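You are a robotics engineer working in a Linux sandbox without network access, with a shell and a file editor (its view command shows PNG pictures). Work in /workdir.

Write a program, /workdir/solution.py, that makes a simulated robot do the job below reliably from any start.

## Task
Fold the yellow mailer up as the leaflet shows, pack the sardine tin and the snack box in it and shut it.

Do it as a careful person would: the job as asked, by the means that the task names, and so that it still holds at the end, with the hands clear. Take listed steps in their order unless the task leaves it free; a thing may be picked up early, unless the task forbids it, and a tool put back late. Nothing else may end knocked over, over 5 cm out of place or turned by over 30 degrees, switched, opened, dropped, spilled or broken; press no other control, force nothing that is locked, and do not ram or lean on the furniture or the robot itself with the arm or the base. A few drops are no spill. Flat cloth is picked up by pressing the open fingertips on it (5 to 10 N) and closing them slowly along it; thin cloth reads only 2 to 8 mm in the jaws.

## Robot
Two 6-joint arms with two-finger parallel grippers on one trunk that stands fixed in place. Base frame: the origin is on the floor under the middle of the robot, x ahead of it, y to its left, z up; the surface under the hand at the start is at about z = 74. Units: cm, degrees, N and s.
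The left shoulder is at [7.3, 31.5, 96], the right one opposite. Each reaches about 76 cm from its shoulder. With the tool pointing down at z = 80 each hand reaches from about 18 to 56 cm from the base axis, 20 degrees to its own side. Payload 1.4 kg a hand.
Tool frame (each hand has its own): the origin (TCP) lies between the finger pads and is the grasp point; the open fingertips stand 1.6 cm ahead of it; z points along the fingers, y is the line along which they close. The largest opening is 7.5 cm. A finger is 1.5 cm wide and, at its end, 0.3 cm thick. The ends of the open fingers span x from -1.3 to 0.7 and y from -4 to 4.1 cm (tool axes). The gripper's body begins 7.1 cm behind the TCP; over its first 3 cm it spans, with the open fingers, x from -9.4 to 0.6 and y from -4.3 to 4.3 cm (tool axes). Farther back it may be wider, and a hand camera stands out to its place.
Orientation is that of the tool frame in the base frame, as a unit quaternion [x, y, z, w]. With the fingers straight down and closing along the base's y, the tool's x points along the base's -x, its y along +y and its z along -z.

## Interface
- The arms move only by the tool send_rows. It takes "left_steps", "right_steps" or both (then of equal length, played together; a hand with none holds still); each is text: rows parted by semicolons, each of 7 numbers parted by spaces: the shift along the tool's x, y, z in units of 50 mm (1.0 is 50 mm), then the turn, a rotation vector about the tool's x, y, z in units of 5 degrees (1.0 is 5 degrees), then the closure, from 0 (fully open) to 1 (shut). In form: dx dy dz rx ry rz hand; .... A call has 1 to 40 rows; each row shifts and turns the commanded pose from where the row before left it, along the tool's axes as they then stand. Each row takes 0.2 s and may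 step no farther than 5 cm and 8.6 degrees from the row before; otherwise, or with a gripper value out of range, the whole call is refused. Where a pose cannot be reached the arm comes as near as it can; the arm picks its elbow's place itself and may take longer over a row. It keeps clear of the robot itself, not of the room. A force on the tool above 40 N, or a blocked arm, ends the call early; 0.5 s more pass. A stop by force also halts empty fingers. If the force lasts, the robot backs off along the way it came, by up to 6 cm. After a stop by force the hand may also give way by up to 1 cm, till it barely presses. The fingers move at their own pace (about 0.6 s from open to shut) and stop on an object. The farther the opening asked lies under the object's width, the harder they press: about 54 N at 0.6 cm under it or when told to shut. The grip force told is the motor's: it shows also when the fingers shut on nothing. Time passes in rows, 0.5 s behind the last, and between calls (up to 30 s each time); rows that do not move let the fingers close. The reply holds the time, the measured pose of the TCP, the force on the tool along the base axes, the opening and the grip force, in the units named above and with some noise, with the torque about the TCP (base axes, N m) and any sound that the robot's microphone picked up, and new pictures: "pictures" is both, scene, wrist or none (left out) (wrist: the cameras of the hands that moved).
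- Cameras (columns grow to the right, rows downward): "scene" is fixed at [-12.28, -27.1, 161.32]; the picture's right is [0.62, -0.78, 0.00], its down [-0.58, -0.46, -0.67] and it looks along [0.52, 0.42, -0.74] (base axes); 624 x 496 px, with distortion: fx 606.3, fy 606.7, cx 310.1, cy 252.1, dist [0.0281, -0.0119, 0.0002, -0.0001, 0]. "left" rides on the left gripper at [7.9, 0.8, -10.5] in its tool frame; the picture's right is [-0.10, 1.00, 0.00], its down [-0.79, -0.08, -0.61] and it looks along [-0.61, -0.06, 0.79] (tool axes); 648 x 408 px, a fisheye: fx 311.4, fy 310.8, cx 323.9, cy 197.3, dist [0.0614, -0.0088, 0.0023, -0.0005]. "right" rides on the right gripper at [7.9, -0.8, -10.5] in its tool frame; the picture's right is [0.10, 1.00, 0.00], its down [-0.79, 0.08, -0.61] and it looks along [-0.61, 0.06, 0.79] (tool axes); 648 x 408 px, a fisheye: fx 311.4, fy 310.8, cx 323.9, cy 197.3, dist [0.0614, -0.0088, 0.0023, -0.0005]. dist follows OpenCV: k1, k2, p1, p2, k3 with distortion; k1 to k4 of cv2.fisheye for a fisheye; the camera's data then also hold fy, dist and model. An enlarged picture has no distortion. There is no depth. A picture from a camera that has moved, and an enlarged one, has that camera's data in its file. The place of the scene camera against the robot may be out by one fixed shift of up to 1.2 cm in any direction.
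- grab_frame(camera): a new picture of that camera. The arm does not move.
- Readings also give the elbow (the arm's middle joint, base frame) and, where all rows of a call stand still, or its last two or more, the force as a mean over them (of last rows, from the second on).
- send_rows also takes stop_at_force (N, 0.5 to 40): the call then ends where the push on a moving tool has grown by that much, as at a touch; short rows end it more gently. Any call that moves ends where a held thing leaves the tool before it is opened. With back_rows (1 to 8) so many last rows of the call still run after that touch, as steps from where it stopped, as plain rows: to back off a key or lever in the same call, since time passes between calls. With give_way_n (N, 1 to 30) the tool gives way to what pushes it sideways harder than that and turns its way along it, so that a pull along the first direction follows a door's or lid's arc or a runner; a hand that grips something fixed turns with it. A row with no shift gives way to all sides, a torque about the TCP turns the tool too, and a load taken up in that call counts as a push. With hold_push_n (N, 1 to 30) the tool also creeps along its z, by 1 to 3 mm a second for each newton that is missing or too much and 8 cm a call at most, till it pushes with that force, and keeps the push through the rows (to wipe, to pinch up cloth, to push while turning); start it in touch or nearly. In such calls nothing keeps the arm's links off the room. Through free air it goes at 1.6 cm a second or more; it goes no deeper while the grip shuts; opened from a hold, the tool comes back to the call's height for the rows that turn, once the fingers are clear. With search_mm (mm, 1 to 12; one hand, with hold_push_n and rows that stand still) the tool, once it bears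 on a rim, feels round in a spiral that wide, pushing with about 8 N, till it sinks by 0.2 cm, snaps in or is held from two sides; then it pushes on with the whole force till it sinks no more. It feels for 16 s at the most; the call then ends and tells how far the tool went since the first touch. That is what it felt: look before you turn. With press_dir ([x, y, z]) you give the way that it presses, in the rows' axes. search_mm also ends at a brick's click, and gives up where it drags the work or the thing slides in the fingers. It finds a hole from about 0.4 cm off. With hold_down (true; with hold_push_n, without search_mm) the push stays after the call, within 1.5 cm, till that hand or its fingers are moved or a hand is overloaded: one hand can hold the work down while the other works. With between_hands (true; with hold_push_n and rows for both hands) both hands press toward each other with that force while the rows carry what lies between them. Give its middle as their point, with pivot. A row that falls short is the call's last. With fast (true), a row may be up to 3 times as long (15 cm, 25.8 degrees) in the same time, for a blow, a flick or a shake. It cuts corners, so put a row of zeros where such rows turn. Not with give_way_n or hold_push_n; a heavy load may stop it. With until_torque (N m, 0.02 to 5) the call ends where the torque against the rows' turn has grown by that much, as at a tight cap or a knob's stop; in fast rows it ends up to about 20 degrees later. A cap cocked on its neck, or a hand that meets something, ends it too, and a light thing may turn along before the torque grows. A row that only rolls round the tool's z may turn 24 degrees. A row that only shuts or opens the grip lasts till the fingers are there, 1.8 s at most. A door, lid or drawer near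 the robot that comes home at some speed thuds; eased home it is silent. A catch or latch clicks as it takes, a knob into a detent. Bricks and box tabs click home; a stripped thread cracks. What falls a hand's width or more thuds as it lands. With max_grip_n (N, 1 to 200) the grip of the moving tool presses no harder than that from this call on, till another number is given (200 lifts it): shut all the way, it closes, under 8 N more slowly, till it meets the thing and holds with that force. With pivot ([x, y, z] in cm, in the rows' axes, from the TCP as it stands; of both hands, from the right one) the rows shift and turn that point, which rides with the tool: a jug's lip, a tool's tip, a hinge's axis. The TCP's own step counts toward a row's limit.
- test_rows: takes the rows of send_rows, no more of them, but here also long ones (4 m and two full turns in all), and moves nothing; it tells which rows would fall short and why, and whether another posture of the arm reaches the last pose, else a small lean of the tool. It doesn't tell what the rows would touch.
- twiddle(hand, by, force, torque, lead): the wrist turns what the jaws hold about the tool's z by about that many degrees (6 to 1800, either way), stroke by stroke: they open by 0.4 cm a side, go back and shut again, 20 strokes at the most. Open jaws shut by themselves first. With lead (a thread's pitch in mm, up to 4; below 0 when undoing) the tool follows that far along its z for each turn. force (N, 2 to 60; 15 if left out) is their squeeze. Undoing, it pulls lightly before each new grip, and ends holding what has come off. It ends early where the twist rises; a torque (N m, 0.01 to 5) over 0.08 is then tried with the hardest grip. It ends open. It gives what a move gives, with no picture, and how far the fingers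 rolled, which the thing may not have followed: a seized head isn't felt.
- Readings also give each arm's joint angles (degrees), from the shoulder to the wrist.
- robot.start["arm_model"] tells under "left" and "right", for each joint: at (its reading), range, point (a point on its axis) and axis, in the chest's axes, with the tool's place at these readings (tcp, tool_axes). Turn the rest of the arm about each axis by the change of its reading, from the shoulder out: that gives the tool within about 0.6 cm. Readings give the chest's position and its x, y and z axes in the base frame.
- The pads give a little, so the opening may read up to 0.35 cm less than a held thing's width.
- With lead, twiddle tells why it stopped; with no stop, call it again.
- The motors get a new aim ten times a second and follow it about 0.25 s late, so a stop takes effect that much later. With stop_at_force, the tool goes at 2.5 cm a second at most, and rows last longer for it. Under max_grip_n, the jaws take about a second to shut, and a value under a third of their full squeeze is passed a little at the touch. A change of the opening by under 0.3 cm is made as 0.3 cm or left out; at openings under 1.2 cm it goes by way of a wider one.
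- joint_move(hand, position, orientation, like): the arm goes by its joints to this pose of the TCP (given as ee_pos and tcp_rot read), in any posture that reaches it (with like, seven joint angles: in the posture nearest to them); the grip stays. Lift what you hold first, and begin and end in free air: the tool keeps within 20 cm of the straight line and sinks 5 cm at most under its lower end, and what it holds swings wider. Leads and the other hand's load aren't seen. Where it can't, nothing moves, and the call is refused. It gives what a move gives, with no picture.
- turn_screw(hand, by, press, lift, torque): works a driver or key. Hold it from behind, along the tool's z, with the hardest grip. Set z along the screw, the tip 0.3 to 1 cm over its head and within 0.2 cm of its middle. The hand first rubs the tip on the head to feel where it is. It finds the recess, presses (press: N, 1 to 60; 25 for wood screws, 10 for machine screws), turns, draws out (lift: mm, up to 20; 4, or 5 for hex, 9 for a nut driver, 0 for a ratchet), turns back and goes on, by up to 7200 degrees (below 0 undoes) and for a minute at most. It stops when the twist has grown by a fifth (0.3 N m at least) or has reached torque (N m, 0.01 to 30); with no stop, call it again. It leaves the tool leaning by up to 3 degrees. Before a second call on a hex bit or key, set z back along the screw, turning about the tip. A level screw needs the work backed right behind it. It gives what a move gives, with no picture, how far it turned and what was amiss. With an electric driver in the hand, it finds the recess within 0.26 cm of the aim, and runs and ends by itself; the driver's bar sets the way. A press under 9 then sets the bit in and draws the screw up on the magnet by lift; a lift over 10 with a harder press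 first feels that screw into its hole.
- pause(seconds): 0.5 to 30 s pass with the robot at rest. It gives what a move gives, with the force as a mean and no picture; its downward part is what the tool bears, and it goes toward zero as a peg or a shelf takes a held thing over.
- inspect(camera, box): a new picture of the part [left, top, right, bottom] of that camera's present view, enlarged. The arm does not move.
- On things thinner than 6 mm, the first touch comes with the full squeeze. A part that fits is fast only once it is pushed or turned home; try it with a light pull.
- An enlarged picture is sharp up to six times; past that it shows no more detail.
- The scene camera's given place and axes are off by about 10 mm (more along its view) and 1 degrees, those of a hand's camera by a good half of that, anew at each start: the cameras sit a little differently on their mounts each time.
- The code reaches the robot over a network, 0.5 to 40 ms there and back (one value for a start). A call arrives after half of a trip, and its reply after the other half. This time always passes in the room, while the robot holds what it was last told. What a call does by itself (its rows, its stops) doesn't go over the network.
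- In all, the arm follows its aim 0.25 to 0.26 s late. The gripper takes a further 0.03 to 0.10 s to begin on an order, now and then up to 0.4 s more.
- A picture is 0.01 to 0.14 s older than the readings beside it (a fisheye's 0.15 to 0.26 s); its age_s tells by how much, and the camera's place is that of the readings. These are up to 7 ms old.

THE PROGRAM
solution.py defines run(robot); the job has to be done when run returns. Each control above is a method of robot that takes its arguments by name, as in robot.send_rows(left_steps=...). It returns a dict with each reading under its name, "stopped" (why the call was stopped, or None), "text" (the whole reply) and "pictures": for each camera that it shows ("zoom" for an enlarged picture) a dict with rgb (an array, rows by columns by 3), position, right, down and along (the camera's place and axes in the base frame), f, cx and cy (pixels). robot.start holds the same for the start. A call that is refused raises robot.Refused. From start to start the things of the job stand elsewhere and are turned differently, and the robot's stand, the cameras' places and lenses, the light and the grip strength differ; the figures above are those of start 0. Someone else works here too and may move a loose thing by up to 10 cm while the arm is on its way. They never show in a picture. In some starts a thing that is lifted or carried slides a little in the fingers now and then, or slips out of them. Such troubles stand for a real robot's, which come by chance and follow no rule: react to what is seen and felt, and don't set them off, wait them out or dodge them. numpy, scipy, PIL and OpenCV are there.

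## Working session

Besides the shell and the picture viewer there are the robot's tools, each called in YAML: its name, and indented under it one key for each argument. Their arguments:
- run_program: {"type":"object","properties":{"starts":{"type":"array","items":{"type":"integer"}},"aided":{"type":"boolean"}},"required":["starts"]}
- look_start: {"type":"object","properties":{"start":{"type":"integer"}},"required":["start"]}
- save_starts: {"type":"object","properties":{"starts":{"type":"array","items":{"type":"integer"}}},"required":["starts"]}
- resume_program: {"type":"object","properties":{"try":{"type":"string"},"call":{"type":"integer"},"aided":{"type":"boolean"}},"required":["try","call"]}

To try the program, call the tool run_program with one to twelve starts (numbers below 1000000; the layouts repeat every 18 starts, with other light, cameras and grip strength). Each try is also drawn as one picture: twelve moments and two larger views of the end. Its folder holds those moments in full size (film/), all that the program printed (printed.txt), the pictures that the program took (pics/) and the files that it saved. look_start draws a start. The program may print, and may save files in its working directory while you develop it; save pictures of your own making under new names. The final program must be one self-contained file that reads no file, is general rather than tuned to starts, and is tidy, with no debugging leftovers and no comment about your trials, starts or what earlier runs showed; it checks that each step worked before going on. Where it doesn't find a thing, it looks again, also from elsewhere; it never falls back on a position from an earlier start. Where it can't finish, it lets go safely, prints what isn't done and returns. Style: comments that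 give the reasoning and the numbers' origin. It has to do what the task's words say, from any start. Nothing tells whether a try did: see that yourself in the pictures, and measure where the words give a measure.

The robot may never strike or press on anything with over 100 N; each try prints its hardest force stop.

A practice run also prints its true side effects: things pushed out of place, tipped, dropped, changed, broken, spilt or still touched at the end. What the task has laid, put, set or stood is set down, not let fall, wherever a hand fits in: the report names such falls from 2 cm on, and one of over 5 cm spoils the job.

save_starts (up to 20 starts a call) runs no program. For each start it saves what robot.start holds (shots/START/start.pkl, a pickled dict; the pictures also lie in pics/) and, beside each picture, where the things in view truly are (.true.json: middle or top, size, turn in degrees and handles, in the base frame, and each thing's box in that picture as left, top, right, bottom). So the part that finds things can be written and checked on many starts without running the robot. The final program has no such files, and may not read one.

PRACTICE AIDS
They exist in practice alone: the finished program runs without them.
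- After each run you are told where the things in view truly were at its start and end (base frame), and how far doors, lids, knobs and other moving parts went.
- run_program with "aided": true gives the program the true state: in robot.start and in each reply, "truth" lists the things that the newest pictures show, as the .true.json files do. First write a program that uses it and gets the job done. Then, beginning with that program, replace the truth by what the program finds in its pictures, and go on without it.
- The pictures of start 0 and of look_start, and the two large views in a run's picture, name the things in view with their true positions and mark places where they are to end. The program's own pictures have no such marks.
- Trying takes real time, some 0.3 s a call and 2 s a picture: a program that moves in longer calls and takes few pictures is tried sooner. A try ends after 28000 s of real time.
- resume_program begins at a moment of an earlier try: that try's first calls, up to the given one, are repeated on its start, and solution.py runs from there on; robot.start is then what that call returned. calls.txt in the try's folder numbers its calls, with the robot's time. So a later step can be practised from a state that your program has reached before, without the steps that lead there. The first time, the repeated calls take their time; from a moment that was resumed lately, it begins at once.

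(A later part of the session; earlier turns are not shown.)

```bash
cd /workdir && cat src/p4_ways.py
```

```text
# ---------------------------------------------------------------- strokes
# All in the mailer's frame and for the left hand; the right hand's are their mirror images.

def across(lean=0.0, pitch=0.0):
    """Jaws closing along X. The wrist leans to the hand's own side and, by pitch, toward the lid."""
    return rot(y=pitch) @ rot(-lean) @ rot(z=-90) @ DOWN


def along(lean=0.0, pitch=0.0):
    """The same with the jaws closing along Y."""
    return rot(-lean) @ rot(y=pitch) @ DOWN


def slanted(elevation, azimuth=0.0, spin=0.0):
    """Fingers coming in low from the side, the wrist swung toward the front by azimuth."""
    return rot(z=azimuth) @ along(90 - elevation) @ rot(z=-spin)


def finger(gap, side, x=0.1):
    """The inner edge of one finger's end. For across, side 1 is the finger nearer the lid."""
    return [x, side * gap / 2, 1.6]


def rolled(angle):
    """The floor tipped up about the back crease."""
    return about([HALF_X, 0, CARD / 2], rot(y=angle))


def heeled(angle):
    """The mailer tipped toward the hand's own side, about a line so far out that a flat ear there clears the bench."""
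    return about([0, 13, 0], rot(-angle))


def overlook(swing, y=0, distance=20):
    """The camera looks at the whole mailer from 30 cm away, from the side and by swing from the front."""
    return way([1, y, 5], rot(z=swing) @ across(28), 7.5, pt=[-2, 0, distance]).but(pt=TIP)


def beside():
    """High beside the mailer: the way from one stroke to the next leads through here."""
    return way([-2, 27, 14], rot(z=30) @ across(30), 3)


def pinch(pitch, x=-5.4, z=CARD, gap=7.5, press=0):
    """One fingertip on the floor next to the front crease, the other beyond the front wall's edge."""
    return way([x, 3, z], across(0, pitch), gap, [0, 0, -press], finger(gap, 1))


def wall_grip(angle, gap=None, back=0.0):
    """The front wall between the pads. The hand leans to its own side to leave the middle free."""
    return way([-HALF_X, 4.2 + back * sind(42), 2.55 + back * cosd(42)], across(42), gap).moved(
        about([-HALF_X, 0, CARD / 2], rot(y=angle - 90)))


def lid_push(angle, r, y, off, elevation, azimuth):
    """Shut fingers behind the lid, r cm from the back crease."""
    return way(on_panel("back", {"back": angle}, HALF_X + r, y, off), slanted(elevation, azimuth), 0)


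# They go in flat under the wing and stand up as the lid comes over; the last column is the
# angle to which the holding hand leans the front wall meanwhile, to keep out of the lid's way.
LID_PUSH = [(50, 15, 9.8, 1.5, 17, 0, 105), (75, 14.3, 8.8, 1, 20, 3, 105), (100, 13, 8, 0.7, 28, 6, 90),
            (115, 12, 7.5, 0.6, 40, 8, 75), (128, 11, 7.5, 0.5, 52, 10, 60), (138, 9.6, 7.5, 0.4, 58, 10, 50),
            (147, 8.5, 7.5, 0.3, 62, 10, 46)]


def back_ear_push(wall, angle, u, r, off, azimuth):
    """Shut fingers on the back ear, u cm from its crease and r cm above the floor."""
    point = on_panel("left back ear", {"back": wall, "left back ear": angle}, HALF_X + r, 10 + u, off)
    return way(point, slanted(30, azimuth, 10), 0)


def front_ear_push(angle, u, off, azimuth):
    point = on_panel("left front ear", {"front": 90, "left front ear": angle}, -HALF_X - 3, 10 + u, off)
    return way(point, slanted(42, azimuth, -90), 0)


# A crease keeps a little over half of its greatest bend, so the ears go to 160 to stay at 90.
# The back ear is pushed low down, where the push doesn't bend its wall back.
BACK_EAR = [(0, 8, 1.5, 1.8, 2), (0, 4.2, 1.5, 1.8, 2), (30, 4.2, 1.5, 0.8, 10), (60, 4.2, 1.5, 0.6, 18),
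            (90, 4.2, 1.4, 0.4, 25), (120, 4.2, 1.4, 0.3, 28), (145, 4.3, 1.4, 0.4, 30), (160, 4.4, 1.4, 0.5, 32)]
FRONT_EAR = [(0, 8, 1.6, 5), (0, 4, 1.6, 5), (30, 4.1, 0.6, 5), (60, 4.2, 0.6, 3), (90, 4.2, 0.6, 0),
             (120, 4.2, 0.5, -3), (145, 4.3, 0.4, -6), (160, 4.4, 0.3, -8)]


def side_push(outer, over, u, off, lean, gap, pitch, x):
    """The leading finger under the inner wall, u cm from its crease; over is the bend of both top creases."""
    top = min(0.72 * over, 92)
    point = on_panel("left inner", {"left outer": outer, "left top": top, "left inner": over - top}, x, 17.31 + u, off)
    return way(point, along(lean, pitch), gap, [0, 0, -3 * (over > 80)], finger(gap, -1))


# The shut fingers raise the side; then they open, so that the trailing one stays outside the
# outer wall while the leading one draws the inner wall over and down.
SIDE_PUSH = [(20, 0, 4.4, 1.5, 55, 0, -22, 1), (40, 0, 4.5, 0.7, 55, 0, -28, 1.5), (65, 0, 4.6, 0.3, 52, 0, -38, 2.2),
             (92, 0, 4.6, 0.1, 46, 3, -45, 2.5), (90, 35, 4.6, 0.1, 40, 6, -45, 2.5), (90, 65, 4.6, 0, 32, 7, -45, 2.5),
             (90, 90, 4.6, 0, 25, 7.2, -45, 2.5), (90, 112, 4.7, 0, 18, 6.5, -45, 2.5),
             (90, 135, 4.9, 0, 10, 5, -45, 2.5), (90, 152, 5.2, 0, 3, 3.8, -45, 2.5)]


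def side_catch(y):
    """For a side that has been bent before: the trailing finger raises the outer wall, the other passes over."""
    return way([2.5, y, 3.8], along(52, -45), 7.5, pt=finger(7.5, 1))


def side_grip(gap, z, y=9.9, press=0, pt=TIP):
    """The jaws astride the doubled side wall, so low that the palm lies just over its top."""
    return way([2.5, y, z], along(0, -45), gap).but(force=[0, 0, -press], pt=pt)


PALM = [0.6, 0, -7.1]


def wing_push(angle, u, off, gap, lid=0, push=0):
    """The finger nearer the front leads the wing round; the lid gives way by the angle lid meanwhile."""
    point = on_panel("left wing", {"back": 88.5, "lid": lid, "left wing": angle}, LID_CREASE + 5.6, 9.21 + u, off)
    return way(point, across(72), gap, [-push * cosd(angle), -push * sind(angle), 0], finger(gap, -1))


WING_PUSH = [(0, 8, 1.6, 5), (0, 4, 1.6, 5), (20, 4.2, 0.3, 6, 13, 4), (45, 4.1, 0.3, 7, 16, 4), (70, 3.9, 0.3, 7.5, 11, 4),
             (95, 3.8, 0.3, 7.2, 3, 4), (120, 3.8, 0.2, 6, 0, 4), (145, 4, 0.1, 4.2, 0, 4)]
# Going back, the fingertip keeps nearer the crease: should it pass the wing's edge, the pad would drag the wing open.
WING_RELEASE = [(145, 3.4, 0.1, 4.2), (120, 2.9, 0.2, 5), (95, 2.7, 0.3, 5.5), (60, 3, 1.5, 5.5)]


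def wing_pinch(gap):
    """The wing and the lid between the pads."""
    return way([6.3, 5.2, 11.9], across(72), gap)


def backstop(push=0.0):
    """Shut fingers behind the back wall, so that the mailer can't slide away from the lid's hand."""
    return way([6.9, 1.2, 3.1], slanted(20), 0, [-push, 0, 0])


def lid_angles(lid, tuck=0):
    return {"back": 89.5, "lid": lid, "tuck": tuck}


def tuck_grip(angle, gap=None, back=0.0):
    """The tuck flap of the upright lid between the pads, turned to the angle."""
    lying = way([TUCK_CREASE + 3.3 + back * sind(35), 5.3 + back * cosd(35), CARD / 2], rot(y=90) @ across(55) @ rot(z=180), gap)
    return lying.moved(fold(lid_angles(0, angle))["tuck"])


HINGE = np.array([6.2, 0, 6.44])        # a point of the lid's crease


def on_tuck(lid, tuck, u=3.8, off=0.0):
    return on_panel("tuck", lid_angles(lid, tuck), TUCK_CREASE + u, -3, off)


def tuck_push(lid, tuck, pitch, gap, off=0.0):
    """The front fingertip alone on the tuck flap."""
    return way(on_tuck(lid, tuck, off=off), across(25, pitch), gap, pt=finger(gap, -1, 0.6))


def tuck_force(lid, tuck):
    """Most of the force that both creases (up to 0.22 N m each) ask of that fingertip."""
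    normal = np.interp(tuck, [41, 80, 110], [0, 16, 22]) / 3.8
    lengthwise = (np.interp(lid, [0, 20, 70], [0, 16, 22]) - normal * (3.8 + 11.92 * cosd(tuck))) / (11.92 * sind(tuck))
    return 0.75 * rot(y=-lid - tuck) @ [-normal, 0, lengthwise]


# The lid gives way while the flap bends; along these pairs of angles the fingertip doesn't slide.
# The rear finger keeps off the lid so far: it would squeeze a blunt corner out of the jaws.
TUCK_PUSH = [(10, 45, -26, 7.5), (20, 50, -23, 7.5), (29, 56, -20, 7.5), (35, 66, -17, 7.5), (39, 80, -15, 7.2),
             (42, 94, -14, 6.8), (44, 106, -13, 6.4)]


def corner_pinch(lid, tuck):
    """The front fingertip on the tuck flap and the rear one on the lid."""
    d = on_panel("lid", lid_angles(lid, tuck), TUCK_CREASE - 4.5, -3) - on_tuck(lid, tuck)
    return way(on_tuck(lid, tuck), across(25, -np.degrees(np.arctan2(d[2], d[0]))), length(d), [1.5, 0, -2], finger(length(d), -1, 0.6))


def edge_push(lid, off=0.0, back=0.0):
    """The rear finger's pad on the lid's edge, with the tuck flap between the jaws."""
    return way(on_panel("lid", lid_angles(lid), TUCK_CREASE, -3, off), across(25, -47), 7.5, pt=[0.1, 3.75, back]).but(pt=[0.1, 3.75, 0])


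def edge_lift(lid, tuck, ahead=0.0, above=0.0):
    """The front finger's pad under the end of the tuck flap."""
    return way(on_tuck(lid, tuck, 5.76) + [-ahead, 0, above], across(25, -45), 7.5, pt=[0.1, -3.75, -0.2])


def lid_drive(lid, x, z, gap, press):
    """The front fingertip waits at the rim while the hand pitches, so that the rear one takes the lid down."""
    height = CARD / 2 - (x - HALF_X) * cosd(lid - 0.5) - (z - 6.44) * sind(lid - 0.5)
    pitch = np.degrees(np.arccos(np.clip(height / gap, -1, 1))) - lid
    return way([x, -3, z], across(25, pitch), gap, [0, 0, -press], finger(gap, -1, 0.6))


DRIVE = [(75, -5.6, 7, 6, 2), (81, -6.2, 6.9, 6.3, 3), (85, -6.8, 6.6, 7.2, 3), (89, -7, 6.3, 7.5, 3)]


def lid_press(press, z=6.6):
    """Both fingertips on the shut lid, near its front edge."""
    return way([-3.5, 0, z], across(15), 2, [0, 0, -press])
```

```bash
cd /workdir && sed -n 1,400p src/p5_job.py
```

```text
# ---------------------------------------------------------------- the job

# Views of the blank that tell most about the arms: the tool's lean away from the shoulder, its
# lean to the outside, its roll, and the distance from the TCP to the blank.
FIRST_VIEWS = [(-10, 0, 0, 17), (-10, -20, -50, 15), (-25, 30, 50, 15), (-25, 0, 100, 15)]
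SECOND_VIEWS = [(-10, -20, -100, 15), (-25, 0, -100, 15), (-10, 30, -50, 15), (-30, 50, 60, 20), (-40, 30, 100, 15),
                (-10, 0, 100, 15)]
LOOKOUTS = {38: 40, 20: 40, 56: 40, 67: 29}         # y: x of a hand that looks over the bench; it sees best 7 cm farther in
SLANT = 40, -1, 48          # lying so, the blank's front wall can be tipped up across the left arm's plane, clear of the robot
CARRY = 4.2         # cm over the bench: an item hangs up to 1 cm lower, and has to pass over the other one
# The hand's outermost points: the camera, the fingers' sloping backs, their outer sides and their ends.
HAND_CORNERS = np.array([[x, sign * y, z] for x, y, z in ((9.8, 1.5, -10.5), (9.8, 1.5, -13.5), (-9.4, 5, -5), (-9.4, 2, -5), (-4.6, 5, -2.7),
                                                          (0.7, 6.2, -5), (0, 4, 1.6)) for sign in (1, -1)])


class Job(Rig):

    def __init__(self, robot):
        super().__init__(robot)
        self.box = None                                 # the mailer's frame
        self.angles = dict.fromkeys(PANELS, 0.0)        # its creases
        self.holder = self.offset = None                # the arm that holds the front wall, and how exactly
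        self.backstop = None                            # the path by which a hand went behind the mailer
        self.locked = []                                # the arms whose side walls are locked
        self.items = [Item("sardine tin", "blue", (9.9, 5.1), 5.6, 25, False), Item("snack box", "red", (11.5, 5.2), 5.2, 9, True)]
        self.free = self.room = None                    # where the bench is bare, and how far that reaches
        self.views, self.places = [], []                # pictures of the flat blank, and where it lay for them

    # ---- moving in the mailer's frame

    def other(self, arm):
        return self.right if arm is self.left else self.left

    def placed(self, plan):
        return {arm: [(w if arm.sign > 0 else w.mirrored()).moved(self.box) for w in (ways if isinstance(ways, list) else [ways])]
                for arm, ways in plan.items()}

    def go(self, arm, ways, **options):
        return self.move(self.placed({arm: ways}), **options)

    def reach(self, arm, ways, **options):
        return self.settle(self.placed({arm: ways}), **options)

    def travel(self, arm, ways):
        self.fly(arm, self.placed({arm: ways})[arm])

    def wait(self, seconds):
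        self.call("pause", seconds=seconds)

    def where(self, arm, point=TIP):
        """A point of the tool in the mailer's frame."""
        return apply(inv(self.box) @ arm.true(), point)

    def rest(self, *arms):
        """High and to its own side, out of the other arm's way."""
        for arm in arms:
            w = way([30, 38 * arm.sign, TABLE + 20], rot(z=-30 * arm.sign) @ DOWN, 7.5)
            if length(arm.aim.point - w.point) > 0.5:
                self.fly(arm, w)

    # ---- looking

    def look(self, arm):
        self.move({arm: arm.aim}, still=2)          # the picture is a quarter of a second old
        return View(self.call("grab_frame", camera=arm.name)["pictures"][arm.name], arm)

    def look_from_scene(self):
        return View(self.call("grab_frame", camera="scene")["pictures"]["scene"])

    def viewpoint(self, arm, target, lean, aside, roll, distance):
        toward = np.degrees(np.arctan2(target[1] - 30 * arm.sign, target[0] - 6))
        R = rot(z=toward) @ rot(y=lean) @ rot(-aside * arm.sign) @ rot(z=roll * arm.sign) @ DOWN
        return way(target, R, 7.5, pt=[-4, 0, distance]).but(pt=TIP)

    def look_out(self, y):
        arm = self.left if y > 0 else self.right
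        w = way([LOOKOUTS[abs(y)], abs(y), TABLE + 25], rot(z=0.55 * abs(y)) @ across(8, -10), 7.5)
        self.rest(self.other(arm))
        self.fly(arm, w if y > 0 else w.mirrored())
        return self.look(arm)

    def search(self):
        self.views, self.places = [self.look_from_scene()] + [self.look(arm) for arm in self.arms], []
        self.views += [self.look_out(38), self.look_out(-38)]
        self.rest(self.right)
        self.views.append(self.look_from_scene())
        self.box = find_blank(self.views)
        if self.box is None:
            raise Trouble("the mailer is not to be seen")

    def survey(self, viewpoints):
        """Both cameras look at the flat blank from several sides, to learn where the hands truly are."""
        views = []
        for arm in self.arms:
            for viewpoint in viewpoints:
                targets = [self.box[:3, 3] * (1 - t) + t * np.array([38, 5 * arm.sign, TABLE]) for t in (0, 0.4, 0.8)]
                ways = [w for w in (self.viewpoint(arm, p + [2, 0, 0], *viewpoint) for p in targets) if arm.margin(w) > 6]
                if not ways:
                    continue
                self.fly(arm, ways[0])
                view = self.look(arm)
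                views.append(view)
                fit = fit_outline(view, self.box, {}, [3, 3, 3, 6, 6, 6], {}, (48, 24, 12, 6, 3))
                if fit.count >= 90:
                    view.blank = inv(view.camera) @ fit.frame, len(self.places)
            if sum(bool(view.blank) for view in views if view.arm is arm) < len(viewpoints) / 2:
                raise Trouble("the blank doesn't show well enough")
            self.rest(arm)
        self.places = calibrate(self.arms, self.views + views, self.places + [self.box])
        self.views += views
        self.box = self.places[-1]

    def measure(self, view, loose):
        """Fits the mailer's model to the picture; if that fails from how it should be, then from other places and bends."""
        def fit_from(frame, angles):
            spread = [2, 2, 0.1, 0.3, 0.3, 5]
            frame = fit_outline(view, frame, angles, spread, loose, (32, 16, 8)).frame
            return fit_outline(view, frame, scan_angles(view, frame, angles, loose), spread, loose, (16, 8, 4))

        fit, shifts = fit_from(self.box, self.angles), range(-12, 13, 3)
        around = [self.box @ flat(*change, 0) for change in product(shifts, shifts, range(-60, 61, 15))]
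        for bend, enough in [({}, 0.6)] + [({name: a}, 0.5) for name in list(loose)[:1] for a in (5, 30, 55, 85)]:
            if fit.share < enough:
                angles = {**self.angles, **bend}
                likely = np.argsort(mismatches(view, around, angles))[:3]
                fit = max([fit] + [fit_from(around[i], angles) for i in likely], key=lambda f: f.count)
        self.fit = fit  # DEV
        if fit.count < 50 or fit.share < 0.4:
            return False
        self.box, self.angles = flat(*fit.frame[:2, 3], heading(fit.frame)), fit.angles
        return True

    def locate(self, arm, *creases, y=0, spread=6):
        """Looks at the mailer (at its side, with y), and corrects its frame and the angles of these creases."""
        swing = np.interp(self.box[0, 3], [31, 39], [5, 35])
        for w in (overlook(swing, y), overlook(swing - 12, y + 3, 23)):
            self.fly(arm, (w if arm.sign > 0 else w.mirrored()).moved(pose(self.box[:3, 3])))
            view = self.look(arm)
            if self.measure(view, dict.fromkeys(creases, spread)):
                if self.holder:
                    self.note_grip()
                return view
        raise Trouble("the mailer is not where it should be")

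    def require(self, crease, least):
        if self.angles[crease] < least:
            raise Trouble(f"the {crease} crease is bent by only {self.angles[crease]:.0f} degrees")

    # ---- holding and moving the mailer

    def farthest(self, turn):
        """The greatest x at which the flat blank, so turned, keeps 1.5 cm off what stands behind it."""
        return self.room["far"] - 1.5 - (EDGE_POINT @ rot(z=turn)[0]).max()

    def drag(self, x, y, turn):
        """A fingertip of each hand presses on a side wall of the flat blank, and together they slide it."""
        def touch(frame, arm, z=CARD, press=0):
            w = way([0, 0, z], rot(z=20) @ across(25), 0, [0, 0, -press], [0.65, 0, 1.6])
            return (w if arm.sign > 0 else w.mirrored()).moved(pose(apply(frame, [3, 13.5 * arm.sign, 0])))

        for arm in self.arms:
            self.fly(arm, touch(self.box, arm, 9))
        self.settle({arm: touch(self.box, arm, 1) for arm in self.arms})
        self.move({arm: touch(self.box, arm, press=9) for arm in self.arms}, step=0.2, still=1)
        legs = 1 + int(max(abs(turn - heading(self.box)) / 8, length(self.box[:2, 3] - [x, y]) / 3))
        extra = {arm: np.zeros(3) for arm in self.arms}
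        for x, y, turn in np.linspace([*self.box[:2, 3], heading(self.box)], [x, y, turn], legs + 1)[1:]:
            self.box = flat(min(x, self.farthest(turn)), y, turn)
            plan = {arm: touch(self.box, arm, press=9) for arm in self.arms}
            # Each hand pulls against the bench's friction, some 0.55 of its push, and harder when it lags.
            for arm, w in plan.items():
                extra[arm][:2] = np.clip(extra[arm] + 0.7 * (arm.aim.point - apply(arm.true(), w.pt)), -3, 3)[:2]
                ahead = w.point - arm.aim.point
                w.force += 5 * ahead / max(0.5, length(ahead)) + extra[arm]
            self.move(plan, step=0.8)
        self.move({arm: touch(self.box, arm, press=2) for arm in self.arms}, still=1)
        self.move({arm: touch(self.box, arm, 9) for arm in self.arms})
        self.rest(*self.arms)

    def bring(self, x, y, turn, within=1.8):
        """Drags the blank till it lies there, within so many cm and four times as many degrees; the fingers may slip on it."""
        goal = min(x, self.farthest(turn)), y
        for _ in range(5):
            self.locate(self.right, "front")
            self.rest(self.right)
            if length(self.box[:2, 3] - goal) < within and abs(heading(self.box) - turn) < 4 * within:
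                return
            self.drag(*goal, turn)
        raise Trouble("the blank doesn't follow the fingers")

    def implied(self):
        """The mailer's frame as the holding hand's pose implies it."""
        grip = wall_grip(self.angles["front"]) if self.holder.sign > 0 else wall_grip(self.angles["front"]).mirrored()
        frame, crease = self.holder.true() @ inv(grip.T), [-HALF_X, grip.point[1], CARD / 2]
        turn = np.degrees(np.arctan2(-frame[0, 1], frame[1, 1]))
        return flat(*(apply(frame, crease) - rot(z=turn) @ crease)[:2], turn)

    def note_grip(self):
        self.offset = inv(self.box) @ self.implied()

    def follow(self):
        self.box = self.implied() @ inv(self.offset)

    def held(self, angle=90, motion=np.eye(4)):
        """The holding hand's way for the front wall at this angle and the mailer so moved."""
        self.angles["front"] = angle
        return wall_grip(angle).moved(motion @ (self.offset if self.holder.sign > 0 else MIRROR @ self.offset @ MIRROR))

    def take_hold(self, arm):
        gap = 3 if self.angles["front"] > 85 else 5.8
        angle = min(90, self.angles["front"] + 15)
        over = wall_grip(angle, gap).moved(about([-HALF_X, 0, 0], rot(y=angle - 90)) @ pose([0, 0, 6]) @ about([-HALF_X, 0, 0], rot(y=90 - angle)))
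        self.travel(arm, [over.moved(pose([0, 3, 6])), over])
        self.reach(arm, wall_grip(angle, gap), step=2)
        self.jaws(arm, 0)
        if not 0.1 < arm.opening < 0.5:
            raise Trouble("the front wall is not between the fingers")
        self.holder, self.angles["front"] = arm, angle
        self.note_grip()

    def let_go(self):
        arm = self.holder
        arm.trim = np.zeros(6)          # what it pushed against the wall with would drive the open fingers down
        self.go(arm, self.held(), still=1)
        self.follow()
        self.jaws(arm, 2.8)
        self.holder = None
        self.go(arm, wall_grip(90, back=12))

    def carry(self, x, y, turn, angle=90):
        lifted = self.held(angle, pose([0, 0, 0.4]))
        self.go(self.holder, lifted)
        self.box = flat(x, y, turn)
        self.go(self.holder, lifted, step=1, turn=2)
        self.reach(self.holder, self.held(angle))
        self.follow()

    def work_place(self, arm):
        """The mailer's y at which the arm has room to come in low from its side."""
        return np.clip(self.room["left"] - 42, -12, -2) if arm is self.left else np.clip(self.room["right"] + 39, 2, 8)

    def hold_for(self, arm, x, y=None, turn=None, angle=90):
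        """The other hand holds the mailer where this one can work on it."""
        holder = self.holder
        # A hand that stays high above its aim stands on the wall: that has slid in the jaws.
        if holder is arm or holder and apply(holder.true(), TIP)[2] - holder.aim.point[2] > 0.9:
            self.let_go()
            self.travel(holder, beside())
        if self.holder is None:
            self.locate(self.other(arm), *[] if self.locked else ["front"])
            self.take_hold(self.other(arm))
        self.carry(x, self.work_place(arm) if y is None else y, -2 * arm.sign if turn is None else turn, angle)

    # ---- folding

    def raise_front_wall(self):
        """A flat wall can't be got under. So the jaws span it from crease to edge and tip it up, a little more each time."""
        arm = self.left
        for _ in range(10):
            self.bring(*SLANT, within=4 if self.angles["front"] < 40 else 8)
            if self.angles["front"] > 52:
                return
            if min(map(arm.margin, self.placed({arm: [pinch(10, z=8), pinch(-4.5), pinch(48)]})[arm])) < 10:
                self.bring(*SLANT)
            tip = 28 if self.angles["front"] < 5 else 48
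            self.travel(arm, pinch(10, z=8))
            self.reach(arm, pinch(-4.5, z=1))
            self.go(arm, pinch(-4.5, press=25), step=0.1)
            self.jaws(arm, 2, 12)
            gap = arm.opening
            x = self.where(arm, pinch(0, gap=gap).pt)[0]
            self.go(arm, pinch(tip, x, gap=gap, press=25 - tip / 5).but(gap=2), turn=3)
            self.wait(4)
            self.angles["front"] = 0.55 * self.angles["front"] + (12 if tip < 40 else 24 if gap > 5.5 else 48)
            self.go(arm, [pinch(0, x, press=10), pinch(0, z=0.8)], max_grip_n=200)
            self.travel(arm, [pinch(3, z=5), pinch(10, z=9)])
            self.rest(arm)
        raise Trouble("the front wall stays down")

    def break_back_crease(self):
        """One hand pins the back wall while the other tips the floor up; laid down again, the lid stands off the bench."""
        arm = self.right
        if self.holder or self.angles["back"] > 10:
            self.hold_for(arm, min(38.5, self.farthest(-2)), -2, -2)
        else:
            self.bring(38.5, -2, -2)
            self.take_hold(self.left)
            self.reach(self.left, self.held())
        self.locate(arm, "back")
        pin = way([9.7, 6.5, CARD], across(25), 0)
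        self.travel(arm, [beside(), pin.moved(pose([0, 6, 10]))])
        self.reach(arm, pin.moved(pose([0, 0, 1])))
        self.go(arm, pin.but(force=[0, 0, -16]), step=0.15)
        # The front wall leans outward meanwhile, which keeps its hand off the other one.
        ways = [self.held(wall, rolled(floor)) for floor, wall in ((12, 78), (25, 66), (40, 56), (55, 48), (70, 44))]
        self.go(self.holder, ways, step=1.5, turn=3)
        self.wait(8)
        self.go(self.holder, ways[3:1:-1], step=1.5, turn=3)
        self.go(arm, [pin, pin.moved(pose([-1, 13, 11]))])
        self.go(self.holder, ways[1::-1], step=1.5, turn=3)
        self.reach(self.holder, self.held())
        self.follow()
        self.angles["back"] = 28
        self.locate(arm, "back")
        self.require("back", 18)

    def raise_back_wall(self):
        """The lid is pushed over to 145 degrees and kept there, so that the back wall stays nearly upright."""
        arm = self.right
        self.hold_for(arm, 41, turn=-15, angle=100)
        self.locate(arm, "back")
        start = self.angles["back"] + 2
        entry = [lid_push(start, 15, y, 2.2, 16, 0) for y in (17.5, 10.5)]
        self.travel(arm, [beside(), entry[0].moved(pose([-3, 3, 6]))])
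        self.reach(arm, entry[0])
        self.go(arm, entry[1], step=1.5)
        rows = [row for row in LID_PUSH if row[0] > start + 10]
        last = lid_push(149, 8.3, 7.5, 0, 62, 10).but(force=[-1.5, 0, -3])
        self.move(self.placed({arm: [lid_push(*row[:6]) for row in rows] + [last],
                               self.holder: [self.held(row[6]) for row in rows]}), step=1.5, turn=4)
        self.wait(20)
        rows = LID_PUSH[-2:0:-1]
        self.move(self.placed({arm: [lid_push(*row[:6]) for row in rows],
                               self.holder: [self.held(min(90, row[6])) for row in rows]}), step=2)
        self.go(arm, lid_push(75, 14.3, 20, 1, 20, 3))
        self.reach(self.holder, self.held())
        self.follow()
        self.angles["back"] = 80
        self.travel(arm, beside())
        self.locate(arm, "back")
        self.require("back", 73)

    def fold_ears(self, arm):
        self.hold_for(arm, 39)
        self.locate(arm, "back")
        self.travel(arm, [beside(), way([-8, 19, 6], slanted(42, 5, -90), 0)])
        ways = [front_ear_push(*row) for row in FRONT_EAR]
        self.reach(arm, ways[0])
        self.go(arm, ways[1:], step=1.5, still=12)
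        self.go(arm, ways[-2:3:-1] + [way([-1, 14, 5], slanted(42, 0, -90))], step=2)
        self.angles[arm.name + " front ear"] = 88
        self.follow()
        self.travel(arm, [way([-1, 20, 9], slanted(42, 0, -60)), way([9, 22, 7], slanted(30, 2, 10))])
        ways = [back_ear_push(self.angles["back"], *row) for row in BACK_EAR]
        self.reach(arm, ways[0])
        self.go(arm, ways[1:], step=1.5, still=12)
        self.go(arm, ways[-2:3:-1] + [way([0, 14, 4], slanted(30, 20, 10)), way([2, 19, 5], slanted(28, 8, 5))], step=2)
        self.angles[arm.name + " back ear"] = 88
        self.follow()
        self.travel(arm, beside())
        ears = arm.name + " front ear", arm.name + " back ear"
        self.locate(arm, "back", *ears, y=7)
        for ear in ears:
            self.require(ear, 62)

    def straighten_back_wall(self, arm):
        """An ear can't be rolled in while its wall leans by more than 8 degrees."""
        ways = [way([x, y, 3.5], slanted(24), 0) for x, y in ((9.5, 18), (9.5, 8.5), (6.5, 8.5))]
        self.travel(arm, [beside(), way([9.5, 19, 7], slanted(32), 0)])
        self.go(arm, ways[:2])
        self.go(arm, ways[2].but(force=[-3, 0, 0]), step=0.5)
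        self.wait(5)
        self.go(arm, ways[1::-1])
        self.angles["back"] = 84
        self.follow()

    def roll_side(self, arm):
        if arm in self.locked:
            return
        creases = [f"{arm.name} {name}" for name in ("outer", "inner", "top")]
        if self.angles[creases[0]] or not self.holder:          # an earlier attempt may have left it bent
            self.hold_for(arm, 39)
            self.locate(arm, "back", *creases, y=7)
        if self.angles["back"] < 86:
            self.straighten_back_wall(arm)
        else:
            self.travel(arm, beside())
        if self.angles[creases[0]] > 75:            # it stands doubled, with its tabs on the floor
            self.travel(arm, side_grip(3.2, 9).moved(pose([-2.5, 0, 0])))
        else:
            self.draw_side_over(arm, self.angles[creases[1]] + self.angles[creases[2]] > 55)
        self.angles.update(zip(creases, (48, 55, 35)))          # as it springs back unless it is locked
        self.reach(arm, side_grip(3.2, 1.2, 9.3, press=3), step=0.7, within=0.5, tries=2)
        self.lock_side(arm)
        self.locked, self.clicks = self.locked + [arm], 0
        self.angles.update({f"{arm.name} {name}": 90 for name in ("front ear", "back ear", "outer", "top", "inner")}, back=88.5)
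        self.jaws(arm, 3)
        self.go(arm, side_grip(3, 9).moved(pose([-2.5, 0, 0])))
        self.reach(self.holder, self.held())
        self.follow()
        self.travel(arm, beside())

    def draw_side_over(self, arm, bent):
        """A flat side is first lifted off the bench by heeling the mailer, so that the fingers get under it."""
        ways = [side_push(*row) for row in SIDE_PUSH]
        if bent:
            ways = [side_catch(y) for y in (22, 10.8)] + ways[6:]
            self.travel(arm, ways[0])
```

```bash
cd /workdir && sed -n 401,811p src/p5_job.py
```

```text
        else:
            self.travel(arm, way([1, 27, 6], along(58, -22), 0))
            self.go(self.holder, self.held(90, heeled(7)), step=1, turn=2)
            self.reach(arm, way([1, 26, 1.2], along(58, -22)))
            self.go(arm, way([1, 21.8, 1.2], along(58, -22)))
        self.angles.update({arm.name + " outer": 48, arm.name + " inner": 55, arm.name + " top": 35})
        # The front wall leans out a little: from 91 degrees on, its edge lies under the side's top.
        self.move(self.placed({arm: ways[0], self.holder: self.held(87)}), step=1, turn=2)
        for w in ways[1:]:
            self.follow()
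            self.go(arm, w, step=1.5)

    def lock_side(self, arm):
        """The jaws fold the wall double and guide its tabs to their slots; the palm presses them in."""
        def press(gap, *forces):
            for force in forces:
                self.go(arm, side_grip(gap, 0.8, press=force, pt=PALM), step=0.3, still=2)

        for front, hardest in ((87, 20), (84, 23), (89, 25), (86, 25)):
            self.follow()
            self.go(self.holder, self.held(front))
            self.go(arm, side_grip(0, 1.2), still=2, max_grip_n=200)
            if not 0.65 < arm.opening < 1.05:
                raise Trouble(f"the {arm.name} wall doesn't fold double")
            self.jaws(arm, 0, 10)
            press(0, 10, 17)
            press(1.4, 14, hardest)         # the pads' friction would take up half of the push
            self.go(arm, side_grip(1.4, 1.6), step=0.5)
            if self.clicks:
                return
        raise Trouble(f"the {arm.name} tabs don't click")

    def fold_wing(self, arm):
        self.hold_for(arm, 40.5)
        self.locate(arm, "lid")
        aside = way([2, 22, 12], across(65), 5)
        self.travel(arm, [beside(), aside])
        ways = [wing_push(*row) for row in WING_PUSH]
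        self.reach(arm, ways[0])
        self.go(arm, ways[1:], step=1.5)
        self.go(arm, wing_pinch(3.2), step=1, still=1)
        self.jaws(arm, 1.7, 20)
        self.wait(4)
        self.jaws(arm, 3.2)
        self.follow()
        self.go(arm, [wing_push(*row) for row in WING_RELEASE], step=1)
        self.go(arm, aside)
        self.angles[arm.name + " wing"] = 85            # between a wing that took its bend (93) and one that didn't
        self.follow()
        self.travel(arm, beside())
        self.carry(40.5, -1.5, -6)
        self.let_go()
        # From its own side the wing shows against the lid; the other hand sees it against the room.
        self.locate(self.other(arm), arm.name + " wing", spread=15)
        self.travel(self.other(arm), beside())
        self.require(arm.name + " wing", 83)

    def place_backstop(self, arm):
        """Its wrist can't swing far behind the mailer: one that stands turned that way is nudged straight."""
        ways = [way([10, 19, 8], slanted(20), 0), backstop().moved(pose([3, 14, 1])), backstop().moved(pose([3, 0, 0.5])), backstop()]
        for swing in range(0, 45, 3):
            path = self.placed({arm: [w.moved(about(backstop().point, rot(z=swing))) for w in ways]})[arm]
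            if min(arm.margin(w) for w in path) > 8:
                break
        self.travel(arm, beside())
        self.fly(arm, path[:-1])
        self.settle({arm: path[-1]}, step=1)
        self.backstop = path

    def remove_backstop(self, arm):
        self.fly(arm, self.backstop[-2::-1])
        self.travel(arm, beside())

    def prop_mailer(self, arm):
        """The other hand becomes the backstop, and this one looks how the lid stands."""
        prop = self.other(arm)
        if self.backstop is None:
            self.place_backstop(prop)
        self.locate(arm, "lid", "tuck")
        if abs(self.where(prop)[0] - backstop().point[0]) > 1.2 or self.where(prop)[2] > 5:
            self.rest(arm)
            if self.where(prop)[2] < 5:
                self.remove_backstop(prop)
            self.place_backstop(prop)
            self.locate(arm, "lid", "tuck")

    def fold_tuck(self, arm):
        """It is only bent so far that it stays at 40 degrees: what holds the lid shut is this flap's spring."""
        self.prop_mailer(arm)
        self.travel(arm, [tuck_grip(0, 4, 7).moved(pose([-5, 3, 0])), tuck_grip(0, 4, 5)])
        self.reach(arm, tuck_grip(0, 4))
        self.jaws(arm, 0, 30)
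        if not 0.1 < arm.opening < 0.5:
            raise Trouble("the tuck flap is not between the fingers")
        self.go(arm, [tuck_grip(angle).but(torque=[0, -angle / 400, 0]) for angle in (20, 40, 60, 80)], turn=4)
        self.wait(3)
        self.go(arm, [tuck_grip(60), tuck_grip(44)], turn=4)
        self.jaws(arm, 3)
        self.go(arm, tuck_grip(44, 3, 9))
        self.angles["tuck"] = 41

    def shut(self, arm):
        self.prop_mailer(arm)
        if self.box[0, 3] < 32:         # a lid that won't go down draws the mailer nearer at each try
            raise Trouble("the mailer is too near the bench's edge")
        if 35 < self.angles["lid"] < 72:
            self.reopen(arm)
        if self.angles["lid"] < 10 and self.angles["tuck"] > 52:
            self.ease_lid(arm)
        if self.angles["lid"] < 72:
            self.tuck_in(arm, self.other(arm))
        self.require("lid", 72)         # with its flap outside, it springs back to about 55 degrees
        self.travel(arm, lid_press(0, 12))
        self.reach(arm, lid_press(0, 10))
        for press in (6, 14):
            self.go(arm, lid_press(press), step=1, still=2)
        height = self.where(arm)[2]
        self.go(arm, lid_press(0, 9))
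        self.remove_backstop(self.other(arm))
        if height > 7.3:            # a shut lid's top is 6.6 cm high
            raise Trouble("the lid doesn't go down")
        self.angles.update(lid=90, tuck=90)
        self.locate(arm, "lid")
        self.require("lid", 79)

    def ease_lid(self, arm):
        """A flap that has been bent far is too soft to draw an unbent lid along, so the lid is bent first."""
        self.travel(arm, [way([-3, 8, 26], slanted(45, 25, -30), 7.5), edge_push(0, 2, 8)])
        self.reach(arm, edge_push(0, 1.5))
        # Pushed mostly from above, the mailer neither slides nor tips.
        self.go(arm, [edge_push(lid).but(force=[ahead, 0, -down]) for lid, ahead, down in
                      ((0, -1, 9), (10, -1.5, 10), (20, 0, 9), (35, 1, 6), (52, 1, 5))], step=0.7)
        self.wait(2)
        self.go(arm, [edge_push(35), edge_push(15, 1), edge_push(15, 1, 8)], step=1.5)
        self.angles["lid"] = 20
        self.prop_mailer(arm)

    def reopen(self, arm):
        """A lid that has been down gives way too readily for its flap to be bent, so it is bent back first."""
        lid, tuck = self.angles["lid"], self.angles["tuck"]
        self.travel(arm, [way([-9, 6, 22], across(25, -35), 7.5), edge_lift(lid, tuck, 2, 5)])
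        self.reach(arm, edge_lift(lid, tuck, 2))
        self.go(arm, [edge_lift(a, tuck - (lid - a) / 8) for a in np.linspace(lid, -15, 6)], step=1.5)
        self.wait(5)
        self.go(arm, [edge_lift(10, tuck, 1, 1), edge_lift(20, tuck, 3, 5)])
        self.angles["lid"] = 20
        self.prop_mailer(arm)

    def tuck_in(self, arm, prop):
        """The flap's end passes inside the front wall only if it is bent by 105 degrees or more."""
        box, propped, stop = self.box, apply(inv(self.box) @ prop.true(), TIP)[0], prop.aim

        def push(w, **options):
            """The backstop meets the push; as far as it yields, the mailer has moved."""
            self.box = box @ pose([max(0, apply(inv(box) @ prop.true(), TIP)[0] - propped), 0, 0])
            self.settle({arm: w.moved(self.box), prop: stop.but(force=-max(0, w.force[0]) * box[:3, 0])},
                        **{"tries": 2, "within": 0.45, "gain": 0.6, "step": 1, "turn": 4, **options})

        lid, tuck = (np.clip(self.angles[name], *span) for name, span in (("lid", (0, 40)), ("tuck", (41, 80))))
        self.travel(arm, [way([-3, 8, 26], slanted(45, 25, -30), 7.5), tuck_push(lid, tuck, -28, 7.5, 3)])
        self.reach(arm, tuck_push(lid, tuck, -28, 7.5, 1))
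        self.angles.update(lid=50, tuck=60)         # as they spring back if this goes wrong
        for a, b, *hand in TUCK_PUSH:           # creases that are bent already have less far to go, and are softer
            w = tuck_push(np.interp(a, [0, 44], [lid, 44]), np.interp(b, [41, 106], [tuck, 106]), *hand)
            push(w.but(force=tuck_force(a, b) * (0.6 if lid > 10 else 1)), tries=3 if b > 90 else 2)
        # Wherever the fingertip lies on it, the flap is bent by 112 degrees once that is 11.2 cm from the lid's crease.
        for tuck in (107, 116, 122, 128):
            push(corner_pinch(45, tuck), tries=1)
            tip = self.where(arm, arm.aim.pt) - HINGE
            if tuck > 110 and length(tip[::2]) < 11.2:
                break
        # Held so, the corner swings down till the fingertip is just over the front wall.
        pinched, arm.trim = arm.aim.but(T=inv(self.box) @ arm.true()), np.zeros(6)
        for angle in np.linspace(0, np.degrees(np.arctan2(tip[2], -tip[0])) - 3, 4)[1:]:
            push(pinched.moved(about(HINGE, rot(y=-angle))))
        for row in DRIVE:
            push(lid_drive(*row))
        arm.trim = np.zeros(6)
        self.move({arm: arm.aim.but(force=[0, 0, 0]).moved(pose([0, 0, 9]))}, step=1.5)
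        self.angles.update(lid=86, tuck=90)
        self.locate(arm, "lid", "tuck")

    # ---- the goods

    def hunt(self, item, views=()):
        """Finds the item in these pictures, or else by looking round, first where it was last."""
        found = [f for f in (find_item(view, item) for view in views) if f]
        last = 0 if item.frame is None else item.frame[1, 3]
        for y in sorted((sign * y for y in LOOKOUTS for sign in (1, -1)), key=lambda y: abs(y - 7 * np.sign(y) - last)):
            if not found:
                found = [f for f in (find_item(view, item) for view in (self.look_out(y), self.look_from_scene())) if f]
        if not found:
            raise Trouble(f"the {item.name} is not to be seen")
        item.frame = min(found, key=lambda f: f[1])[0]

    def awkward(self, arm, ways):
        """Infinite if a pose is out of reach or at the robot's body; else the more the hand may hit, the higher."""
        corners = np.concatenate([apply(w.T, HAND_CORNERS) for w in ways])
        margin = min(arm.margin(w) for w in ways)
        if margin < 4 or (corners[:, 0] + 9 * (np.abs(corners[:, 1]) > 42)).min() < 17.5:
            return np.inf
        low = corners[(corners[:, 2] < TABLE + 12) & (corners[:, 0] > 30)]           # nearer by, what isn't bench is air
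        return 10 / margin + (1 - map_coordinates(self.free, [low[:, 0] - MAP_X[0], low[:, 1] - MAP_Y[0]], order=1)).sum()

    def slide(self, item):
        """An item that no hand can take is drawn nearer by the fingertips."""
        top = item.frame[:3, 3] + [0, 0, 2]
        arm = self.left if top[1] > 0 else self.right
        shift = np.array([46, 24 * arm.sign, top[2]]) - top
        shift *= min(1, 14 / length(shift))
        choices = []
        for lean in (0, 20, 42):
            for roll in (0, 45, -45, 90, -90):
                touch = way(top, self.viewpoint(arm, top, -lean, 0, 0, 0).T[:3, :3] @ rot(z=roll), 2.2)
                choices.append([touch.moved(pose(d)) for d in ([0, 0, 7], [0, 0, 0.7], [0, 0, 0], shift, shift + [0, 0, 7])])
        ways = min(choices, key=lambda ways: self.awkward(arm, ways))
        if self.awkward(arm, ways) == np.inf:
            raise Trouble(f"the {item.name} is out of reach")
        self.fly(arm, ways[0])
        seen = find_item(self.look(arm), item, expected=True)
        if seen and length(seen[0][:2, 3] - top[:2]) > 1:
            item.frame = seen[0]
            return
        self.settle({arm: ways[1]})
        self.move({arm: ways[2].but(force=[0, 0, -4])}, step=0.2)
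        self.move({arm: ways[3].but(force=[0, 0, -4])}, step=1)
        self.move({arm: [ways[3], ways[4]]})
        item.frame = pose(shift) @ item.frame
        self.hunt(item, [self.look(arm)])

    def pick(self, item):
        """Takes the item by its long sides and gives the arm and its lean, or None if it has to try again."""
        def grasp(turn, lean, back):
            """Drawn back, the hand also stands off to its camera's side, which brings the item to the picture's middle."""
            w = way([0, 0, 0.55 + 0.6 * sind(lean)], rot(z=turn) @ along(0, -lean), 7.5).moved(item.frame)
            return w.but(T=w.T @ pose([np.interp(back, [3.5, 5.5, 11], [0, 1.5, 3]), 0, -back]))

        cost, arm, turn, lean = min(((self.awkward(arm, [grasp(turn, lean, back) for back in (0, 11)]) + abs(lean - 15) / 30 - arm.sign,
                                      arm, turn, lean) for arm in self.arms for turn in (0, 180) for lean in (0, 15, 24, 33, 42)),
                                    key=lambda choice: choice[0])
        if cost == np.inf:
            return self.slide(item)
        self.rest(self.other(arm))
        for back in (11, 5.5):          # it may have been moved while the arm was on its way
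            self.fly(arm, grasp(turn, lean, back))
            seen = find_item(self.look(arm), item, expected=True)
            if not seen:
                self.rest(arm)
                return self.hunt(item, [self.look(arm)])
            change = inv(item.frame) @ seen[0]
            item.frame = seen[0] @ flat(0, 0, 180 * (change[0, 0] < 0), 0)
            if length(change[:2, 3]) > 3 or abs(change[0, 1]) > sind(12):
                return None
        self.settle({arm: grasp(turn, lean, 3.5)})
        self.settle({arm: grasp(turn, lean, 0)}, step=1.5)
        self.jaws(arm, 0, item.grip)
        if abs(arm.opening - item.width + 0.1) < 0.4:
            return arm, lean
        self.release(arm, 7.5)

    def release(self, arm, gap):
        self.jaws(arm, gap)
        up = arm.aim.but(force=[0, 0, 0]).moved(pose([0, 0, 8]))
        self.move({arm: up if arm.margin(up) > 4 else up.but(T=arm.aim.T @ pose([0, 0, -8]))})

    def deliver(self, item, route):
        """Carries the item along route(arm, lean) and sets it down at its end. Gives the arm that did."""
        held = next(filter(None, (self.pick(item) for _ in range(8))), None)
        if not held:
            raise Trouble(f"the {item.name} can't be got hold of")
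        arm, (*path, down) = held[0], route(*held)
        arm.trim = np.zeros(6)
        try:
            self.move({arm: [arm.aim.moved(pose([0, 0, CARRY]))] + path}, step=2.5, turn=5)
            self.settle({arm: path[-1]})
            self.settle({arm: down.moved(pose([0, 0, 1.1]))}, step=1.5)
            self.move({arm: down.but(force=[0, 0, -2])}, step=0.4, still=1)
            if arm.opening < item.width - 0.6:
                raise Trouble(f"the {item.name} has slipped out")
        except Trouble:
            if arm.opening > item.width - 0.6:      # still held: it is set down on whatever is under it
                with suppress(Trouble):
                    self.move({arm: arm.aim.moved(pose([0, 0, TABLE + 0.5 - arm.aim.point[2]]))}, step=0.5, stop_at_force=6)
            raise
        finally:
            item.frame = flat(*arm.aim.point[:2], heading(arm.aim.T))
            self.release(arm, item.width + 0.7)
        return arm

    def park(self, item, y):
        """The left hand lays it on the free bench to the far left. What it can't reach is first put in the middle."""
        def bare(x):
            return self.free[int(x - 7 - MAP_X[0]):int(x + 11 - MAP_X[0]), int(y - 5 - MAP_Y[0]):int(y + 6 - MAP_Y[0])].mean()

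        def route(arm, lean):
            """Passing the shoulder, a leaning hand turns so that its camera keeps off the robot's body."""
            x = max(range(30, 41), key=lambda x: bare(x) - 0.002 * abs(x - 33))
            points = [(36, 25, CARRY, -1.2 * lean), (x, 38, CARRY, -1.2 * lean), (x, y, CARRY, 0), (x, y, 0, 0)]
            return [way([px, py, TABLE + 0.3 + z], rot(z=turn) @ along(0, -lean))
                    for px, py, z, turn in (points if arm is self.left else [(38, -2, CARRY, 0), (38, -2, 0.1, 0)])]

        for _ in range(3):
            if self.deliver(item, route) is self.left:
                return
        raise Trouble(f"the {item.name} stays in the way")

    def pack(self, item, level):
        def route(arm, lean):
            places = (-3, 30, CARRY), (-2.5, 19, 9), (-2, 0, 9), (0, 0, 9), (0, 0, level + 0.3)
            return self.placed({arm: [way(place, across(lean, -4)) for place in places]})[arm]

        def packed():
            """Whether its colour covers 15 square cm inside the walls; lying free, it shows 30 to 45."""
            view = self.locate(self.left, "lid")
            cells = [[x, y, level + 2] for x in np.arange(-5.5, 6, 0.5) for y in np.arange(-9, 9.5, 0.5)]
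            self.shown = view.at(getattr(view, item.colour) > 0.33, apply(self.box, cells)).sum() / 4  # DEV
            return view.at(getattr(view, item.colour) > 0.33, apply(self.box, cells)).sum() / 4 > 15

        if self.holder:
            self.carry(40, -3, 0)
            self.let_go()
        self.rest(self.right)
        if not packed():
            self.rest(self.left)
            arm = self.deliver(item, route)
            self.travel(arm, [way([-4, 0, 13], across(20, -4)), beside()])
            self.rest(self.right)
            if not packed():
                raise Trouble(f"the {item.name} is not in the mailer")

    # ---- all in order

    def measure_room(self):
        """How far the bench is free: ahead, to the left and to the right."""
        cells = np.stack(np.meshgrid(MAP_X, MAP_Y, indexing="ij"), -1)
        bare = seen = 0
        for view in self.views:         # the steeper a view, the more it counts
            weight = 1 / (1 + (length(cells - view.camera[:2, 3]) / (view.camera[2, 3] - TABLE)) ** 2)
            bare, seen = bare + weight * view.from_above(view.green), seen + weight * view.from_above(~(view.dark | view.yellow))
        free = (bare > 0.65 * seen) | (cv2.dilate(footprint(self.box).astype(np.uint8), np.ones((5, 5))) > 0)
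        for item in self.items:
            free |= length(cells - item.frame[:2, 3]) < 8.5
        free = cv2.morphologyEx(free.astype(np.float32), cv2.MORPH_CLOSE, np.ones((3, 3)))
        self.free = cv2.blur(cv2.morphologyEx(free, cv2.MORPH_OPEN, np.ones((7, 7))), (3, 3))      # narrow gaps don't count
        ahead = self.free[:, np.abs(MAP_Y) < 24].mean(1)
        aside = self.free[(MAP_X > 42) & (MAP_X < 58)].mean(0)
        self.room = {"far": min(MAP_X[(MAP_X > 56) & (ahead < 0.93)], default=MAP_X[-1]),
                     "left": min(MAP_Y[(MAP_Y > 20) & (aside < 0.85)], default=MAP_Y[-1]),
                     "right": max(MAP_Y[(MAP_Y < -20) & (aside < 0.5)], default=MAP_Y[0])}

    def prepare(self):
        self.search()
        self.survey(FIRST_VIEWS)
        for item in self.items:
            self.hunt(item, self.views[::-1])
        self.measure_room()

    def turn_blank(self):
        self.rest(*self.arms)
        self.bring(*SLANT)
        self.survey(SECOND_VIEWS)

    def steps(self):
        left, right, (tin, snack) = self.left, self.right, self.items
        return [("find the things", self.prepare), ("lay the sardine tin aside", self.park, tin, 47),
                ("lay the snack box aside", self.park, snack, 58), ("turn the blank", self.turn_blank),
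                ("raise the front wall", self.raise_front_wall),
                ("crease the back wall", self.break_back_crease), ("raise the back wall", self.raise_back_wall),
                ("fold in the right ears", self.fold_ears, right), ("lock the right wall", self.roll_side, right),
                ("fold in the left ears", self.fold_ears, left), ("lock the left wall", self.roll_side, left),
                ("pack the sardine tin", self.pack, tin, CARD), ("pack the snack box", self.pack, snack, CARD + 2),
                ("fold in the right wing", self.fold_wing, right), ("fold in the left wing", self.fold_wing, left),
                ("fold in the tuck flap", self.fold_tuck, left), ("shut the lid", self.shut, left)]

    def withdraw(self, arm):
        """From wherever a step broke off: the push ends, the jaws let go, and the hand backs out along its fingers."""
        if 0.1 < arm.opening < 7:
            self.jaws(arm, min(7.5, arm.opening + 2))
        arm.trim, here = np.zeros(6), Way(arm.true(), arm.aim.gap)
        for back in (12, 8, 4, 0) if here.point[2] < TABLE + 19 else ():
            with suppress(Trouble):
                self.move({arm: here.but(T=pose([0, 0, back / 3]) @ here.T @ pose([0, 0, -back]))}, step=1.5, max_grip_n=200)
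                break
        with suppress(Trouble):
            self.rest(arm)

    def attempt(self, what, step, *arguments):
        for _ in range(6):
            try:
                step(*arguments)
                return True
            except Trouble as trouble:
                print(f"Trying to {what}: {trouble}.")
                if self.holder and not 0.1 < self.holder.opening < 0.5:
                    self.holder = None
                for arm in self.arms:
                    if arm is not self.holder:
                        self.withdraw(arm)
        return False

    def run(self):
        steps = self.steps()
        while steps and self.attempt(*steps[0]):
            steps.pop(0)
        for arm in self.arms:
            self.withdraw(arm)
        print("Not done: " + ", ".join(what for what, *_ in steps) if steps else "The mailer is packed and shut.")


def run(robot):
    Job(robot).run()
```

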